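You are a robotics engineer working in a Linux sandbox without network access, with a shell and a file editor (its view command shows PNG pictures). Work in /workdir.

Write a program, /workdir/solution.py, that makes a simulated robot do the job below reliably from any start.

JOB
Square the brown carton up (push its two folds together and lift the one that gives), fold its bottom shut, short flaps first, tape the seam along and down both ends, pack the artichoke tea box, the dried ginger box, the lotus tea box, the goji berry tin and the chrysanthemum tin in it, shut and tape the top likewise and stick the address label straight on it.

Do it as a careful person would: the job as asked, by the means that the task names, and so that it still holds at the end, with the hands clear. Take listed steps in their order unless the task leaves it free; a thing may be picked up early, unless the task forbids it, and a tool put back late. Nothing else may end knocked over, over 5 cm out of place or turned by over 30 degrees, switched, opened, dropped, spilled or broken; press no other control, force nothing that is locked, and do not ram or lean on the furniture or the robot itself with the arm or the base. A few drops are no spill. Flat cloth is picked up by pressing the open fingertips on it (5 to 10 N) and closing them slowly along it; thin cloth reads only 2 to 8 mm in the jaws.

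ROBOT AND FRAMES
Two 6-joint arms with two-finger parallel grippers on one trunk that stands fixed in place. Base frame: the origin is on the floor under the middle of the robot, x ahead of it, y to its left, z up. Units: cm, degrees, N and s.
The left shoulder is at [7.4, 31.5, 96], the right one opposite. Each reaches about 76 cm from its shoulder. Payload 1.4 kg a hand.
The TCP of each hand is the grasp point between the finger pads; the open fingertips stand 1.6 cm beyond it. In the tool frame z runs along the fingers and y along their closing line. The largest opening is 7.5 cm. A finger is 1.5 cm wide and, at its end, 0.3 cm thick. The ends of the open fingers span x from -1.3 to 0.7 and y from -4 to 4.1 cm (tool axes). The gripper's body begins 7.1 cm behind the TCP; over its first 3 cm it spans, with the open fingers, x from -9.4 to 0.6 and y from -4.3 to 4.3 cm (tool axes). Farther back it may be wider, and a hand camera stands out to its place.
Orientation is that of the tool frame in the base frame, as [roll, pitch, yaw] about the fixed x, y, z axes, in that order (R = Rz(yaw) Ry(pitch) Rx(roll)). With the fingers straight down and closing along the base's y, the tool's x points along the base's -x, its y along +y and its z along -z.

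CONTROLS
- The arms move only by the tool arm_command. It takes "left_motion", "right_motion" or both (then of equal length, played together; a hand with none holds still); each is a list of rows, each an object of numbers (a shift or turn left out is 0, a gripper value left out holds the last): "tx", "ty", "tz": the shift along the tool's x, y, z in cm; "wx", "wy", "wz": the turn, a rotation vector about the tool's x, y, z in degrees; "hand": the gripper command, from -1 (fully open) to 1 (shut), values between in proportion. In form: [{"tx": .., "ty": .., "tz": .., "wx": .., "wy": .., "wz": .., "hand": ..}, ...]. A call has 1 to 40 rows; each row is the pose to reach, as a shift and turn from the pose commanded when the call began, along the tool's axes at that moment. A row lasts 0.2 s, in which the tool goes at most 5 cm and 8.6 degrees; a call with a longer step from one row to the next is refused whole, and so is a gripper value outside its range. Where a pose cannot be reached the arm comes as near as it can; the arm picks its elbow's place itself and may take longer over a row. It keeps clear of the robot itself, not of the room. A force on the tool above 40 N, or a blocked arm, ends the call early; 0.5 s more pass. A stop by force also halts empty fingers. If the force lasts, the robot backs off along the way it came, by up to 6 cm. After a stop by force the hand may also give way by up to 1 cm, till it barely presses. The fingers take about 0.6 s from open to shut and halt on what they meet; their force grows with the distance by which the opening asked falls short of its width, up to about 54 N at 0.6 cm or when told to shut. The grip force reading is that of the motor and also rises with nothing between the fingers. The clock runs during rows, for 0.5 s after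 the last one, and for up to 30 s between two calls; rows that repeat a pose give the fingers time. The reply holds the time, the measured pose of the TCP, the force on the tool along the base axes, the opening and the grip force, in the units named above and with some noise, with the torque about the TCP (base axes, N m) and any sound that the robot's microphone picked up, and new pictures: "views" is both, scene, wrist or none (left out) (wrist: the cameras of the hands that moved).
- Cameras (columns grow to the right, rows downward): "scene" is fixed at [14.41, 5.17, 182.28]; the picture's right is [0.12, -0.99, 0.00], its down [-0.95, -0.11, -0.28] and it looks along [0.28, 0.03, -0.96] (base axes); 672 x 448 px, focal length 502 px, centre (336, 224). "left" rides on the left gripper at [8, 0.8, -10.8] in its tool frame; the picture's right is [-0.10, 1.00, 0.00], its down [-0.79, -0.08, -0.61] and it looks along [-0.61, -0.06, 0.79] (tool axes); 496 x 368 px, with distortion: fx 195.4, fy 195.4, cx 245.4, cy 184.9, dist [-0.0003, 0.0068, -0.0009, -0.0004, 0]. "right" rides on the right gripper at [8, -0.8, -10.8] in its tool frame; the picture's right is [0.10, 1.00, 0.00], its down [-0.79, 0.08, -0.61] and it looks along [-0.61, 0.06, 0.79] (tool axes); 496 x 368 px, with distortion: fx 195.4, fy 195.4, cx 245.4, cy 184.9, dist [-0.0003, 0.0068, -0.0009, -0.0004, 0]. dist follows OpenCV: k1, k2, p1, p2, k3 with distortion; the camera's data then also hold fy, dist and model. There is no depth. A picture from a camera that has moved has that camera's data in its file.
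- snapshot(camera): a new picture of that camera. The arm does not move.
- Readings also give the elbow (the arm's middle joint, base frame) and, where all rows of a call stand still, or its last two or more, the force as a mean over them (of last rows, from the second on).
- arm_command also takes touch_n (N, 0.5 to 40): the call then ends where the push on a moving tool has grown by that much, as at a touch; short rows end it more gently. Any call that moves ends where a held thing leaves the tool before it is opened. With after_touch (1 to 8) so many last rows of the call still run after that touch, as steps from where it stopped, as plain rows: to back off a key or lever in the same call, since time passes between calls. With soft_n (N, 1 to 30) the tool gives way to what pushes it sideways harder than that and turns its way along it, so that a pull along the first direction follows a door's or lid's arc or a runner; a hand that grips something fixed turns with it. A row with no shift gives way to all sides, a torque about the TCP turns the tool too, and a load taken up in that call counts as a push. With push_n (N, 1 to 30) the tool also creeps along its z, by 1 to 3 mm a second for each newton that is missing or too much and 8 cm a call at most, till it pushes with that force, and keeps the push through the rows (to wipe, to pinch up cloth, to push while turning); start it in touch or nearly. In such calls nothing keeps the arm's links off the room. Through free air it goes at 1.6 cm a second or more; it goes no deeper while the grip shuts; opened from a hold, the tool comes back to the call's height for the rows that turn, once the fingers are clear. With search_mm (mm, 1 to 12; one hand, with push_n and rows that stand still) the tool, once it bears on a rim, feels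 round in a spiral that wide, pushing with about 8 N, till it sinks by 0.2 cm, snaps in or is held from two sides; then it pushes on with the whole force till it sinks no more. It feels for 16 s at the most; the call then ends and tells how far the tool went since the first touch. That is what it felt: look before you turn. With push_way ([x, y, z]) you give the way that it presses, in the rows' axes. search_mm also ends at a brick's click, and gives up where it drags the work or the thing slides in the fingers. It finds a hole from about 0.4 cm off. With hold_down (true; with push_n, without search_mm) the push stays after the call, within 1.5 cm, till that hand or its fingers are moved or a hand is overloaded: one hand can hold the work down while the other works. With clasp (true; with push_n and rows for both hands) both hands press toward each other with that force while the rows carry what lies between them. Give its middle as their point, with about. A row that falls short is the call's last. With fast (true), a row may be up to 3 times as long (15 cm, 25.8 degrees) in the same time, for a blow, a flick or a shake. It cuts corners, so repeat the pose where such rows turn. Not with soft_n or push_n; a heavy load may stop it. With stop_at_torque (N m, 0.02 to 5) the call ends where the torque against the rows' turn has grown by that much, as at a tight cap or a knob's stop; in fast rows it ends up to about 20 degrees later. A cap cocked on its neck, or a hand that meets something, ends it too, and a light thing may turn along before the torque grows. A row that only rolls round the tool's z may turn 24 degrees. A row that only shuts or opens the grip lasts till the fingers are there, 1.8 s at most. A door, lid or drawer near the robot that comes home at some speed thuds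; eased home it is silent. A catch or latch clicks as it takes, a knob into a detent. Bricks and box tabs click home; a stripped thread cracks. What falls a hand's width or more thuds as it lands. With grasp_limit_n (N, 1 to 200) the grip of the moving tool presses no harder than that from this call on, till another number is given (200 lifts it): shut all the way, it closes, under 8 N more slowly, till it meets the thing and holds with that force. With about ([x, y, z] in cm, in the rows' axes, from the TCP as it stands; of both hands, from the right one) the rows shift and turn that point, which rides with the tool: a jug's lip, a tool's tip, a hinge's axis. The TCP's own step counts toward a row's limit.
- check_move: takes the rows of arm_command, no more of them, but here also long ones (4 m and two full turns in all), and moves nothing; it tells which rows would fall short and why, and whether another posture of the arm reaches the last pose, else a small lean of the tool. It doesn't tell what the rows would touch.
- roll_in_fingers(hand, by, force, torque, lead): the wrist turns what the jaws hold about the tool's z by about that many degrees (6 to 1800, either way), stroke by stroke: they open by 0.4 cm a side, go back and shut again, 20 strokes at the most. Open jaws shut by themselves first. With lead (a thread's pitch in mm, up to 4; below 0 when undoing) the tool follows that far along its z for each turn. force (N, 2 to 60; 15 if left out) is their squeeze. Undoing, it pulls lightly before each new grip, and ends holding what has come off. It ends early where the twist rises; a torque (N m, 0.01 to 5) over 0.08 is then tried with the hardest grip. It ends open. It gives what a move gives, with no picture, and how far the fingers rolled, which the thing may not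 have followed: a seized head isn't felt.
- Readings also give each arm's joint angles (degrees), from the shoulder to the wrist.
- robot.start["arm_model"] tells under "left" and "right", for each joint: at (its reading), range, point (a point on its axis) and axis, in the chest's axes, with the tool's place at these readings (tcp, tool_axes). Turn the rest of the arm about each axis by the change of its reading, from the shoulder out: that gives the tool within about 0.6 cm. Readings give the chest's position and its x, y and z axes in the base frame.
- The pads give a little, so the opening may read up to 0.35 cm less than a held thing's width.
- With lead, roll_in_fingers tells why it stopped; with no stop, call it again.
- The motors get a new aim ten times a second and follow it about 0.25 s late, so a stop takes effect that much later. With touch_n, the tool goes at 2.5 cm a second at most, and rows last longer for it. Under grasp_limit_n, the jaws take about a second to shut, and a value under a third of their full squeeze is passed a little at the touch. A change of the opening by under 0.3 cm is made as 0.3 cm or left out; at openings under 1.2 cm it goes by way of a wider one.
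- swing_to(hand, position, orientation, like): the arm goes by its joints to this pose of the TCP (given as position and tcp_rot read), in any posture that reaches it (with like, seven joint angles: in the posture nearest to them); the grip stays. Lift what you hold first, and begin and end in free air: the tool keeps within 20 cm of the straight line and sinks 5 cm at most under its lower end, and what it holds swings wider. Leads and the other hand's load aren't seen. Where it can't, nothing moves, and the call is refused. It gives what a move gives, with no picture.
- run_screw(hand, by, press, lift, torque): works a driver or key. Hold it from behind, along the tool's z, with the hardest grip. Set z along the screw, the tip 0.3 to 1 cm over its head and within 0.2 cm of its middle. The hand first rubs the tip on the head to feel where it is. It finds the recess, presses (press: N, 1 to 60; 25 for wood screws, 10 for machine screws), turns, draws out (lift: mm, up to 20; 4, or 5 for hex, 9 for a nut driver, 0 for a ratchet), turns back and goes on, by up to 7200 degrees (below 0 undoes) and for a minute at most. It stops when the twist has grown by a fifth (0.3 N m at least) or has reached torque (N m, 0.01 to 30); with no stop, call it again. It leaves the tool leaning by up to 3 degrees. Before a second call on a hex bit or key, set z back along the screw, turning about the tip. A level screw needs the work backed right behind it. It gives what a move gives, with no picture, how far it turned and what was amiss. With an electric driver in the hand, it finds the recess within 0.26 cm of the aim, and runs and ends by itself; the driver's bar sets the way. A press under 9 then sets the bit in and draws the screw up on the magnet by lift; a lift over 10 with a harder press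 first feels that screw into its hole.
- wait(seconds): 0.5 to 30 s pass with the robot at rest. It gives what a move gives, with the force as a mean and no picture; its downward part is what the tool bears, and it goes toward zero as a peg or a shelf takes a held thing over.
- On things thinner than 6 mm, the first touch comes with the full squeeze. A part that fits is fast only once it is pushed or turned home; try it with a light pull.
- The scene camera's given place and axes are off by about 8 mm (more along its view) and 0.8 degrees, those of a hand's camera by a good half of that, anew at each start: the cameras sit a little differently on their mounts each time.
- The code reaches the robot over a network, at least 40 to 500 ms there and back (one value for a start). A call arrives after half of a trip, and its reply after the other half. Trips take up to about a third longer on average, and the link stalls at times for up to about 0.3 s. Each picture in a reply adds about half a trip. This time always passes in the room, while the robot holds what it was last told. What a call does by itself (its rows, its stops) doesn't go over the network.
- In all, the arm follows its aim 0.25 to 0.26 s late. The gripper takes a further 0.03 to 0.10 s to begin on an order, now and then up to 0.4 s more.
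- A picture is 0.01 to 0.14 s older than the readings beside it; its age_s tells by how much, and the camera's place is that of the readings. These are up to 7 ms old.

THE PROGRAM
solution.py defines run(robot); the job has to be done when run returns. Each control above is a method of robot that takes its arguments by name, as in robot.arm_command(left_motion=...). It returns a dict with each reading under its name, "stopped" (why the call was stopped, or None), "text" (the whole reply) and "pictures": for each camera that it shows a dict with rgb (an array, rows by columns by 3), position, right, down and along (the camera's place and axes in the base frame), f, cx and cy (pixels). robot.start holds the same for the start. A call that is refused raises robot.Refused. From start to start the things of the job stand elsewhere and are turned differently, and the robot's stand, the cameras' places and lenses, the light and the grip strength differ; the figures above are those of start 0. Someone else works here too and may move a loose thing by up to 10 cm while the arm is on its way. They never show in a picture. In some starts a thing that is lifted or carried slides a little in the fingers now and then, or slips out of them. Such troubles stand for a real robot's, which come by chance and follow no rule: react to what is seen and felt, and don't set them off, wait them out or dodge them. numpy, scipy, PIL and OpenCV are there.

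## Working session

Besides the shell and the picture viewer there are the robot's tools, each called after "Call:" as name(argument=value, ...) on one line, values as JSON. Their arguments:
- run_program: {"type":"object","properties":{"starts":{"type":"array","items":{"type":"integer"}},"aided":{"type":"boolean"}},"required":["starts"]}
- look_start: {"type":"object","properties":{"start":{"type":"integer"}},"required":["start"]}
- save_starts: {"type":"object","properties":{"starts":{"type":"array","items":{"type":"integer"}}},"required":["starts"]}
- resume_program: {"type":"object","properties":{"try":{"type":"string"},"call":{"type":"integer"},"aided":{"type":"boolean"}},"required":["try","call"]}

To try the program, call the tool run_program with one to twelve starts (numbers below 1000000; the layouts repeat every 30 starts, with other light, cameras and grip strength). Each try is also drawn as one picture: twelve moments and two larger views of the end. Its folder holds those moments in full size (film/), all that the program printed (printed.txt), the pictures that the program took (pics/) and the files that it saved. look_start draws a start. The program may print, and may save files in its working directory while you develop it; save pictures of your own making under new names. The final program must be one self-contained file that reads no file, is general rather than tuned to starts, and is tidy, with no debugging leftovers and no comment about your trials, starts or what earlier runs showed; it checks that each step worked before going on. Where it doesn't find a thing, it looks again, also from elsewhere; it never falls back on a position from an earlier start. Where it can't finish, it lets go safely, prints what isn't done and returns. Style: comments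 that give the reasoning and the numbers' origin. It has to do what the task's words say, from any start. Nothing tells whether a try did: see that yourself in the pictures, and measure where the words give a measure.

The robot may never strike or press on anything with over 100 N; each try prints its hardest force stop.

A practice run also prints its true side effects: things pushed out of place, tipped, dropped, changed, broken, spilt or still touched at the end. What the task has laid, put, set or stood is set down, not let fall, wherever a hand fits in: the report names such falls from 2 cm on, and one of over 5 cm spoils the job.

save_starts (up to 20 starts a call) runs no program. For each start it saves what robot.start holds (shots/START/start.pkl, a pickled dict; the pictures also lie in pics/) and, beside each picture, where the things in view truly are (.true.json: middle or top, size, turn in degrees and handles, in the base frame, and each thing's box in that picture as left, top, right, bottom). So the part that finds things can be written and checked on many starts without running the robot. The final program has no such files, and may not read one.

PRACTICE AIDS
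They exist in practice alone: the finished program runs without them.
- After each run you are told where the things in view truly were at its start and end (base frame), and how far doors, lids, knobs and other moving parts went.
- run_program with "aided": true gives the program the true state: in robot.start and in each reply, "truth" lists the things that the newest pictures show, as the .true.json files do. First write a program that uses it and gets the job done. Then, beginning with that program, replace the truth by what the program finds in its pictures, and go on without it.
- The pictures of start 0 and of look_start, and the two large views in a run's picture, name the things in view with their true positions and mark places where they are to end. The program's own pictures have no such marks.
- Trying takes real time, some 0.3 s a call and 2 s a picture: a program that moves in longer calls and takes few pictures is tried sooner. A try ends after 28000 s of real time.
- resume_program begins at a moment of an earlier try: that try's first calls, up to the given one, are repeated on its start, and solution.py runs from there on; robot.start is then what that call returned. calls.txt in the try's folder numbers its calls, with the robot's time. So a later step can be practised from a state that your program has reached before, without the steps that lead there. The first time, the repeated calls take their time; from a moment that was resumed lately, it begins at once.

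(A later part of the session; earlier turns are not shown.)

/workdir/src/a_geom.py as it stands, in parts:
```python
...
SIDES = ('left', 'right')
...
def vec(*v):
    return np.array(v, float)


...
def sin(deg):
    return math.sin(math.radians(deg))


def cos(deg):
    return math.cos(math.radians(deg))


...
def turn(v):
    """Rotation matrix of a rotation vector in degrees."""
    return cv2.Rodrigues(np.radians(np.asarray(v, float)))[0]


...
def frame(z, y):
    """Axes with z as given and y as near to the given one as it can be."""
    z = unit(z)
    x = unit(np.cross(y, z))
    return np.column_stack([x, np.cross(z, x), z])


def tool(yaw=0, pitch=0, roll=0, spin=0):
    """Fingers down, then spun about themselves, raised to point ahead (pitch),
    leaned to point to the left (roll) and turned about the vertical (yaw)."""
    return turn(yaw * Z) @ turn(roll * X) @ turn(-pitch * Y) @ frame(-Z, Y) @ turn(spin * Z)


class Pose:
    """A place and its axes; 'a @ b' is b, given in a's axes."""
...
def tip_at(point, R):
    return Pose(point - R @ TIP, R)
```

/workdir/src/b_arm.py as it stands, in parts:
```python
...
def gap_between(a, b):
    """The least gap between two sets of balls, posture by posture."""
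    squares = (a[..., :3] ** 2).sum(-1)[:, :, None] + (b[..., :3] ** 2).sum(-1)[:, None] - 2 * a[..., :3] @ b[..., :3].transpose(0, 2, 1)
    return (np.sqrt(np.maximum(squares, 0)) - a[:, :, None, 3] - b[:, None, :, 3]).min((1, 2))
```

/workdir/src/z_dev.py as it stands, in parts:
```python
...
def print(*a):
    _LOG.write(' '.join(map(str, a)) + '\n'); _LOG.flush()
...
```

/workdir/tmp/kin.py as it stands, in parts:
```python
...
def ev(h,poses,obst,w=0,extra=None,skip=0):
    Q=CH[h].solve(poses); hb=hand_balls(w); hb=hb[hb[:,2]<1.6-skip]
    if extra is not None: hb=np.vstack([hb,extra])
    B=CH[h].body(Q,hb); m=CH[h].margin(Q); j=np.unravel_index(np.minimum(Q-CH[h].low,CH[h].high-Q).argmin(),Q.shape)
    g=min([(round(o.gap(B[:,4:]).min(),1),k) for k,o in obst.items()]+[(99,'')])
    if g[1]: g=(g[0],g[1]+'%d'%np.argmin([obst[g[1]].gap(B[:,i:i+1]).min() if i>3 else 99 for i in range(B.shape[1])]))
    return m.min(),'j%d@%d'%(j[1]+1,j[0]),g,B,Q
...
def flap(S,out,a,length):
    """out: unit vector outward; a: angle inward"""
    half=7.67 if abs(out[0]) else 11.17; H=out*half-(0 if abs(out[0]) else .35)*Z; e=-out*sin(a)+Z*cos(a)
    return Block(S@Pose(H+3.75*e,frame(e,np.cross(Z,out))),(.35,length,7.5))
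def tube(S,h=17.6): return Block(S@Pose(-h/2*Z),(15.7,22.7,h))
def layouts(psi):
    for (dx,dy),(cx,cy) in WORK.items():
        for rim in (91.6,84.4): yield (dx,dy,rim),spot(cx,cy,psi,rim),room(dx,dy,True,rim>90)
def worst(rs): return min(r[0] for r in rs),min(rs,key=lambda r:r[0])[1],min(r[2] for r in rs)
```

```bash
cd /workdir/tmp; cat > s8.py <<'E'
from kin import *
for psi in (-48,-30,-10):
  L=list(layouts(psi)); out=[]
  hold={}
  for h in SIDES:
    c=[]
    for yaw in (0,180):
      for p in (-30,-20,-10,0,10,20,25,30):
        for roll in (-10,0,10):
          for sg in (1,-1):
            rs=[ev(h,[S@tip_at(vec(-1.5*sg,0,z),turn(roll*X)@tool(yaw,p)) for z in(7,3,-2)],dict(o,a=flap(S,-sg*X,0,22),b=flap(S,sg*X,35,22)),7.5) for k,S,o in L]; w=worst(rs)
            c.append((min(w[0]/10,w[2][0]+1),sg,yaw,p,roll,round(w[0]),w[1],w[2][0],w[2][1]))
    for sg in (1,-1):
        b=max(k for k in c if k[1]==sg); hold[h,sg]=b; print(psi,'hold',h,*b[1:])
  for h in SIDES:
    for sg in (1,-1):
      for top in (55,78):
        c=[]
        for end in (1,-1):
          for p in (15,25,35,45,55,65,75):
            for spin in (0,180):
              rs=[];gap=99; o_='left' if h=='right' else 'right'; hb=hold[o_,sg]
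              for k,S,o in L:
                P=[S@Pose(sg*7.67*X)@Pose(R=turn(-sg*a*Y))@tip_at(vec(0,end*9,5.8)-back*tool(-90*end,p)[:,2],tool(-90*end,p,0,spin)) for a,back in ((0,4),(0,0),(top/3,0),(2*top/3,0),(top,0),(top,3))]
                r=ev(h,P,dict(o,tube=tube(S,10)),0.4); rs.append(r)
                if k[:2]==(0,0): gap=min(gap,gap_between(r[3][:4],ev(o_,[S@tip_at(vec(-1.5*sg,0,-2),turn(hb[4]*X)@tool(*hb[2:4]))],{},7.5)[3]).min())
              w=worst(rs); c.append((min(w[0]/10,w[2][0]+1,gap/2),end,p,spin,round(w[0]),w[1],w[2][0],w[2][1],round(gap,1)))
        print(psi,'roll',h,'far' if sg>0 else 'near',top,*max(c)[1:])
E
python3 s8.py
```

```text
-48 hold left 1 0 25 10 25 j4@0 0.9 a44
-48 hold left -1 0 25 10 14 j3@0 -0.1 b44
-48 hold right 1 0 0 10 -10 j4@0 -0.9 b40
-48 hold right -1 0 0 10 -10 j4@0 -1.2 a42
-48 roll left far 55 1 15 180 -25 j4@0 -0.5 tube19 -2.0
-48 roll left far 78 1 15 180 -25 j4@0 -0.5 tube19 -1.2
-48 roll left near 55 1 15 180 -57 j4@5 0.7 tube10 -1.1
-48 roll left near 78 1 15 180 -68 j4@5 -5.4 tube10 -2.4
-48 roll right far 55 -1 45 0 21 j3@5 0.5 plate15 2.0
-48 roll right far 78 -1 25 0 -7 j4@5 -2.8 plate11 -1.6
-48 roll right near 55 -1 45 0 26 j5@5 2.0 plate14 2.4
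-48 roll right near 78 -1 45 0 7 j5@5 0.3 tube32 1.8
-30 hold left 1 0 25 0 22 j4@0 0.9 a44
-30 hold left -1 0 25 -10 11 j3@0 -0.1 b31
-30 hold right 1 180 -20 10 -4 j4@0 -1.4 a30
-30 hold right -1 180 -20 10 -2 j4@0 -0.9 b31
-30 roll left far 55 1 15 180 -24 j4@0 0.9 tube19 1.1
-30 roll left far 78 1 15 180 -24 j4@0 -0.4 tube31 -2.9
-30 roll left near 55 -1 15 180 -58 j4@5 0.9 tube10 -7.0
-30 roll left near 78 -1 15 180 -69 j4@5 -5.4 tube10 -6.0
-30 roll right far 55 -1 35 0 18 j3@5 2.7 tube19 2.4
-30 roll right far 78 -1 15 0 -13 j4@0 -1.8 plate11 -1.1
-30 roll right near 55 -1 55 0 17 j5@5 2.3 plate15 4.7
-30 roll right near 78 -1 65 0 3 j5@5 0.2 tube33 4.6
-10 hold left 1 0 25 -10 27 j4@0 0.9 a31
-10 hold left -1 0 25 -10 20 j3@0 -0.1 b31
-10 hold right 1 0 25 10 13 j4@0 0.8 a44
-10 hold right -1 0 30 10 14 j3@0 -1.0 b44
-10 roll left far 55 1 15 0 -23 j4@0 2.2 tube32 -1.3
-10 roll left far 78 1 25 180 -23 j4@0 0.3 tube19 0.1
-10 roll left near 55 1 75 180 -41 j4@5 -1.2 roll10 5.0
-10 roll left near 78 1 75 180 -56 j4@5 -3.5 roll10 4.9
-10 roll right far 55 -1 65 0 12 j3@5 2.6 label15 5.7
-10 roll right far 78 -1 25 0 -15 j4@5 -2.2 plate9 2.0
-10 roll right near 55 -1 75 0 -1 j4@5 2.6 tube32 4.9
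-10 roll right near 78 -1 75 0 -26 j4@5 -3.5 label10 4.7
```

```bash
cd /workdir/tmp; cat > s9.py <<'E'
from kin import *
psi=-48
L=[l for l in layouts(psi) if l[0][2]>90]
# body frame B: centre of walls; rotation about Y by +t tips the top away (+X)
def Bt(S,t,psi1,lift,shift):
    y=psi+(psi1-psi)*t/90; z=(12.55*cos(t)+7.85*sin(t))+lift*min(1,sin(2*t)*3+0); 
    return Pose([S.p[0]+shift[0]*t/90,S.p[1]+shift[1]*t/90,74+z],turn(y*Z)@turn(t*Y))
for psi1,shift in ((-48,(4,-3)),(-30,(4,-1)),(-10,(4,0))):
  for h,sg in (('left',1),('right',-1)):
    c=[]
    for g in range(-30,91,15):      # direction the hand comes from: 0 = near side, 90 = above (at the start)
      for b in (10,20,30,40,50):
        for cam in (1,-1):
            fr=vec(-cos(g),0,sin(g)); R=frame(-sg*Y*cos(b)-fr*sin(b),np.cross(fr,Y)*cam); rs=[]
            for k,S,o in L:
                Bs=[Bt(S,t,psi1,4,shift) for t in (0,0,22,45,68,90,90)]
                P=[B@tip_at(sg*(11.35+.6*sin(b)+out)*Y,R) for B,out in zip(Bs,(2.5,0,0,0,0,0,2.5))]
                rs.append(ev(h,P,o,6.5))
            w=worst(rs); c.append((min(w[0]/8,w[2][0]),g,b,cam,round(w[0]),w[1],w[2][0],w[2][1]))
    for r in sorted(c,reverse=True)[:3]: print(psi1,h,*r[1:])
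E
python3 s9.py
```

```text
-48 left 15 50 1 -28 j4@6 -2.7 toy10
-48 left 30 50 1 -35 j4@6 -0.4 toy10
-48 left 30 40 1 -40 j4@6 -2.5 toy10
-48 right 60 50 1 21 j5@5 -0.8 plate15
-48 right 45 30 1 -1 j3@0 -0.9 plate15
-48 right 60 30 1 1 j3@0 -1.0 plate15
-30 left 15 50 1 -25 j4@6 -2.7 toy10
-30 left 30 50 1 -33 j4@6 -1.2 toy10
-30 left 30 40 1 -37 j4@6 -2.5 toy10
-30 right 60 50 1 6 j4@6 -0.8 plate15
-30 right 45 30 1 -1 j3@0 -0.9 plate15
-30 right 60 30 1 1 j3@0 -1.0 plate15
-10 left 15 50 1 -13 j4@0 -2.7 toy10
-10 left 30 50 1 -29 j4@6 -1.8 toy10
-10 left 30 40 1 -31 j4@6 -2.5 toy10
-10 right 45 20 1 -9 j4@0 -1.2 label18
-10 right 30 30 1 -1 j3@0 -2.0 label14
-10 right 45 30 1 -2 j4@6 -2.1 label14
```

```bash
cd /workdir/tmp; cat > s9.py <<'E'
from kin import *
def Bt(S,t,psi,psi1,lift,shift,s0):
    y=psi+(psi1-psi)*t/90; z=(12.55*cos(t)+7.85*sin(t))+lift*min(1,sin(2*t)*3+0); 
    return Pose([S.p[0]+s0[0]+shift[0]*t/90,S.p[1]+s0[1]+shift[1]*t/90,74+z],turn(y*Z)@turn(t*Y))
for psi,psi1,s0,shift in ((-48,-15,(0,0),(4,-3)),(-25,-10,(0,-3),(4,0)),(-10,-10,(0,-4),(4,0)),(0,0,(0,-4),(3,0))):
  L=[l for l in layouts(psi) if l[0][2]>90]
  for h,sg in (('left',1),('right',-1)):
    c=[];c2=[]
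    for g in range(-15,76,15):      # direction the hand comes from: 0 = near side, 90 = above (at the start)
      for b in (20,30,40,50,60,70,79):
        for cam in (1,-1,0):
            if cam==0 and b<79 or cam and b==79: continue
            fr=vec(-cos(g),0,sin(g)); R=frame(-sg*Y*cos(b)-fr*sin(b),np.cross(fr,Y)*cam if cam else Y); rs=[]
            for k,S,o in L:
                Bs=[Bt(S,t,psi,psi1,4,shift,s0) for t in (0,0,22,45,68,90,90)]
                P=[B@tip_at(sg*(11.35+(.6*sin(b) if cam else 4.05)+out)*Y-(0 if cam else 2*fr),R) for B,out in zip(Bs,(2.5,0,0,0,0,0,2.5))]
                rs.append(ev(h,P,o,6.5))
            w=worst(rs); (c if cam else c2).append((min(w[0]/8,w[2][0]),g,b,cam,round(w[0]),w[1],w[2][0],w[2][1]))
    for r in sorted(c,reverse=True)[:2]+[max(c2)]: print(psi,psi1,h,*r[1:])
E
python3 s9.py
```

```text
-48 -15 left 0 70 1 4 j4@1 2.7 goods27
-48 -15 left 0 60 1 2 j5@0 2.7 goods23
-48 -15 left 15 79 0 -12 j4@6 -1.9 board10
-48 -15 right 45 30 1 -1 j3@0 -0.9 plate15
-48 -15 right 30 30 1 -1 j3@0 -1.2 plate17
-48 -15 right 30 79 0 -18 j4@6 -2.2 plate14
-25 -10 left 0 40 1 1 j4@1 1.1 roll28
-25 -10 left 0 50 1 -5 j4@1 2.2 roll31
-25 -10 left 15 79 0 -12 j4@6 -1.3 board10
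-25 -10 right 30 50 1 -5 j3@0 1.8 label14
-25 -10 right 30 40 1 -10 j3@0 -0.4 label14
-25 -10 right 15 79 0 -3 j3@0 -1.1 feeder37
-10 -10 left 0 30 1 -8 j4@1 -0.5 goods28
-10 -10 left 15 50 1 -10 j4@6 1.1 toy10
-10 -10 left 15 79 0 -12 j4@6 -1.2 board10
-10 -10 right 30 50 1 -1 j3@0 1.4 feeder34
-10 -10 right 30 40 1 -1 j3@0 -0.4 label14
-10 -10 right 15 79 0 -1 j3@0 -1.1 feeder37
0 0 left 30 40 1 5 j4@6 0.2 goods41
0 0 left 30 50 1 -4 j4@6 1.6 goods39
0 0 left 15 79 0 -10 j3@5 -0.9 nose15
0 0 right 15 50 -1 -8 j4@0 -0.3 feeder25
0 0 right 15 60 -1 -12 j4@1 0.1 plate9
0 0 right 15 79 0 -10 j4@6 -2.6 feeder32
```

```bash
cd /workdir/tmp; cat > s9.py <<'E'
from kin import *
psi=-48; L=[l for l in layouts(psi) if l[0][2]>90]
def stages(S,psi1,s1):
    c0=S@vec(-1.15,0,-5.1); D=turn(psi1*Z)@X; c1=c0+[*s1,3.5]; c2=c1+8.7*D-7*Z
    F=lambda p,y,t: Pose(p,turn(y*Z)@turn(t*Y))
    return [F(c0,psi,0),F(c0,psi,0),F((c0+c1)/2,(psi+psi1)/2,27),F(c1,psi1,55),F((c1+c2)/2,psi1,60),F(c2,psi1,62),F(c2,psi1,62)]
for psi1,s1 in ((-30,(-1,-3)),(-15,(-2,-4))):
  for h,sg in (('left',1),('right',-1)):
    c=[];c2=[]
    for g in range(-15,91,15):
      for b in (30,40,50,60,70):
        for cam in (1,-1,0):
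            if cam==0 and b<55 or cam and b>60: continue
            fr=vec(-cos(g),0,sin(g)); R=frame(-sg*Y*cos(b)-fr*sin(b),np.cross(fr,Y)*cam if cam else Y); rs=[]
            for k,S,o in L:
                P=[B@tip_at(sg*(11.35+(.6*sin(b) if cam else 0)+out)*Y+(0 if cam else R@Y*4.05*sg),R) for B,out in zip(stages(S,psi1,s1),(2.5,0,0,0,0,0,2.5))]
                rs.append(ev(h,P,o,6.5 if cam else 7.5))
            w=worst(rs); (c if cam else c2).append((min(w[0]/8,w[2][0]),g,b,cam,round(w[0]),w[1],w[2][0],w[2][1]))
    for r in sorted(c,reverse=True)[:3]+sorted(c2,reverse=True)[:2]: print(psi,psi1,h,*r[1:])
E
python3 s9.py
```

```text
-48 -30 left 15 60 1 -10 j3@6 -1.2 board10
-48 -30 left 0 60 1 -10 j3@6 1.4 board41
-48 -30 left 0 60 -1 -11 j6@2 2.1 roll41
-48 -30 left 30 70 0 -10 j4@4 -1.5 board10
-48 -30 left 15 70 0 -10 j3@5 -2.1 board10
-48 -30 right 60 60 1 20 j4@5 0.8 plate14
-48 -30 right 45 60 1 35 j3@0 -0.2 plate14
-48 -30 right 75 50 1 10 j4@6 -0.5 plate14
-48 -30 right 60 70 0 13 j4@5 -0.3 label38
-48 -30 right 60 60 0 15 j3@0 -1.4 plate14
-48 -15 left 15 60 1 11 j5@0 2.3 toy10
-48 -15 left 0 60 1 1 j5@0 2.7 goods23
-48 -15 left 0 60 -1 -8 j4@1 2.1 roll41
-48 -15 left 30 70 0 -10 j3@5 -1.0 board10
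-48 -15 left 15 70 0 -10 j3@5 -0.6 roll15
-48 -15 right 45 60 1 20 j4@6 -0.2 plate14
-48 -15 right 60 50 1 -1 j4@6 -1.2 plate14
-48 -15 right 45 30 1 1 j3@0 -1.6 label15
-48 -15 right 60 60 0 -16 j4@5 -1.4 feeder38
-48 -15 right 60 70 0 -20 j4@6 -0.8 label37
```

```bash
cd /workdir && ls -la . src exp tmp old && cat mk.sh
```

```text
.:
total 92
drwxr-xr-x 11 agent agent  4096 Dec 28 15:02 .
drwxr-xr-x 22 root  root   4096 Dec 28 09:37 ..
drwxr-xr-x  2 agent agent  4096 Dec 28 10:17 __pycache__
drwxr-xr-x  2 agent agent  4096 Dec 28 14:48 exp
-rwxr-xr-x  1 agent agent   237 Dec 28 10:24 lg.sh
-rwxr-xr-x  1 agent agent    44 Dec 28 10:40 mk.sh
drwxr-xr-x  2 agent agent  4096 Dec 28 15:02 old
drwxr-xr-x  2 agent agent  4096 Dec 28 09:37 pics
drwxr-xr-x 59 agent agent  4096 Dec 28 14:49 runs
drwxr-xr-x 43 agent agent  4096 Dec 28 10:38 shots
-rw-r--r--  1 agent agent 29785 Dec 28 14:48 solution.py
drwxr-xr-x  2 agent agent  4096 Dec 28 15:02 src
drwxr-xr-x  3 agent agent  4096 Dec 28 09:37 start0
drwxr-xr-x  3 agent agent  4096 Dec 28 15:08 tmp

exp:
total 100
drwxr-xr-x  2 agent agent  4096 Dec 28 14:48 .
drwxr-xr-x 11 agent agent  4096 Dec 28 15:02 ..
-rw-r--r--  1 agent agent 11491 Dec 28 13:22 c1.py
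-rw-r--r--  1 agent agent  1948 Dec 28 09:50 e1.py
-rw-r--r--  1 agent agent   683 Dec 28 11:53 e10.py
-rw-r--r--  1 agent agent   293 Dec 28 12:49 e11.py
-rw-r--r--  1 agent agent   897 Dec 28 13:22 e12.py
-rw-r--r--  1 agent agent  1342 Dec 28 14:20 e13.py
-rw-r--r--  1 agent agent  1604 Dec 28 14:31 e14.py
-rw-r--r--  1 agent agent  2308 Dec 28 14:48 e15.py
-rw-r--r--  1 agent agent  1964 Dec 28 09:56 e2.py
-rw-r--r--  1 agent agent  2207 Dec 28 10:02 e3.py
-rw-r--r--  1 agent agent  2232 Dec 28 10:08 e4.py
-rw-r--r--  1 agent agent  6807 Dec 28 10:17 e5.py
-rw-r--r--  1 agent agent  6879 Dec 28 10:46 e6.py
-rw-r--r--  1 agent agent  5824 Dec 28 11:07 e7.py
-rw-r--r--  1 agent agent  4510 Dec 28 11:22 e8.py
-rw-r--r--  1 agent agent  4999 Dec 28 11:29 e9.py

old:
total 28
drwxr-xr-x  2 agent agent 4096 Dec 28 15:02 .
drwxr-xr-x 11 agent agent 4096 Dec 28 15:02 ..
-rw-r--r--  1 agent agent 5059 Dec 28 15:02 a_geom.py
-rw-r--r--  1 agent agent 4817 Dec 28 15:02 b_move.py
-rw-r--r--  1 agent agent 3959 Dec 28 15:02 z_dev.py

src:
total 44
drwxr-xr-x  2 agent agent 4096 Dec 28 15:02 .
drwxr-xr-x 11 agent agent 4096 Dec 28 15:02 ..
-rw-r--r--  1 agent agent 2575 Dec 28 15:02 a_geom.py
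-rw-r--r--  1 agent agent 6140 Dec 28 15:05 b_arm.py
-rw-r--r--  1 agent agent 4817 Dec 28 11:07 b_move.py
-rw-r--r--  1 agent agent 2221 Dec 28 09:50 x_base.py
-rw-r--r--  1 agent agent 4833 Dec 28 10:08 x_move.py
-rw-r--r--  1 agent agent 3959 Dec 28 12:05 z_dev.py

tmp:
total 20684
drwxr-xr-x  3 agent agent    4096 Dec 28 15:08 .
drwxr-xr-x 11 agent agent    4096 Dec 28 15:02 ..
-rw-r--r--  1 agent agent 1497344 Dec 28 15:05 a.png
-rw-r--r--  1 agent agent 1952750 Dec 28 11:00 b.png
-rw-r--r--  1 agent agent    1281 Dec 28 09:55 camerr.py
-rw-r--r--  1 agent agent     819 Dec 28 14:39 crop.py
-rw-r--r--  1 agent agent       0 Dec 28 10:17 dat.jsonl
-rw-r--r--  1 agent agent    6766 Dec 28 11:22 fake.py
-rw-r--r--  1 agent agent     948 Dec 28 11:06 fitload.py
drwxr-xr-x  2 agent agent    4096 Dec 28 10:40 fk
-rw-r--r--  1 agent agent    2933 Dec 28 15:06 kin.py
-rw-r--r--  1 agent agent       0 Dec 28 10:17 log.txt
-rw-r--r--  1 agent agent 2973823 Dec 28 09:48 m0.png
-rw-r--r--  1 agent agent 3112078 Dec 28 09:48 m1.png
-rw-r--r--  1 agent agent 2858434 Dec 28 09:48 m2.png
-rw-r--r--  1 agent agent 2634332 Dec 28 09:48 m3.png
-rw-r--r--  1 agent agent 2996194 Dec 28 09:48 m4.png
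-rw-r--r--  1 agent agent     671 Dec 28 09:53 mo.py
-rw-r--r--  1 agent agent     445 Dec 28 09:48 mont.py
-rw-r--r--  1 agent agent     793 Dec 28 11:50 o1
-rw-r--r--  1 agent agent     795 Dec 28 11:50 o2
-rw-r--r--  1 agent agent    1148 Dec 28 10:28 ov.py
-rw-r--r--  1 agent agent    2940 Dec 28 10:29 pnp.py
-rw-r--r--  1 agent agent    2151 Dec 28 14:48 r.py
-rw-r--r--  1 agent agent    1733 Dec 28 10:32 reach.py
-rw-r--r--  1 agent agent    1171 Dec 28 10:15 rect.py
-rw-r--r--  1 agent agent     630 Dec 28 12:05 res.py
-rw-r--r--  1 agent agent     952 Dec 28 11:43 s1.py
-rw-r--r--  1 agent agent    1194 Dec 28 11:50 s2.py
-rw-r--r--  1 agent agent    1472 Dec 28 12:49 s3.py
-rw-r--r--  1 agent agent    1121 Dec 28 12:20 s4.py
-rw-r--r--  1 agent agent    1010 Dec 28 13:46 s5.py
-rw-r--r--  1 agent agent    1212 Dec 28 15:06 s6.py
-rw-r--r--  1 agent agent    1746 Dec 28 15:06 s7.py
-rw-r--r--  1 agent agent    1520 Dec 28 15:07 s8.py
-rw-r--r--  1 agent agent    1163 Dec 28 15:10 s9.py
-rw-r--r--  1 agent agent    1186 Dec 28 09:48 stats.py
-rw-r--r--  1 agent agent     900 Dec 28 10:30 sync.py
-rw-r--r--  1 agent agent     327 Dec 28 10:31 t1.py
-rw-r--r--  1 agent agent    1556 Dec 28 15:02 t2.py
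-rw-r--r--  1 agent agent 1668694 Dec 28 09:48 z0.png
-rw-r--r--  1 agent agent 1337403 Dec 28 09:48 z1.png
#!/bin/bash
cat "$@" > /workdir/solution.py
```

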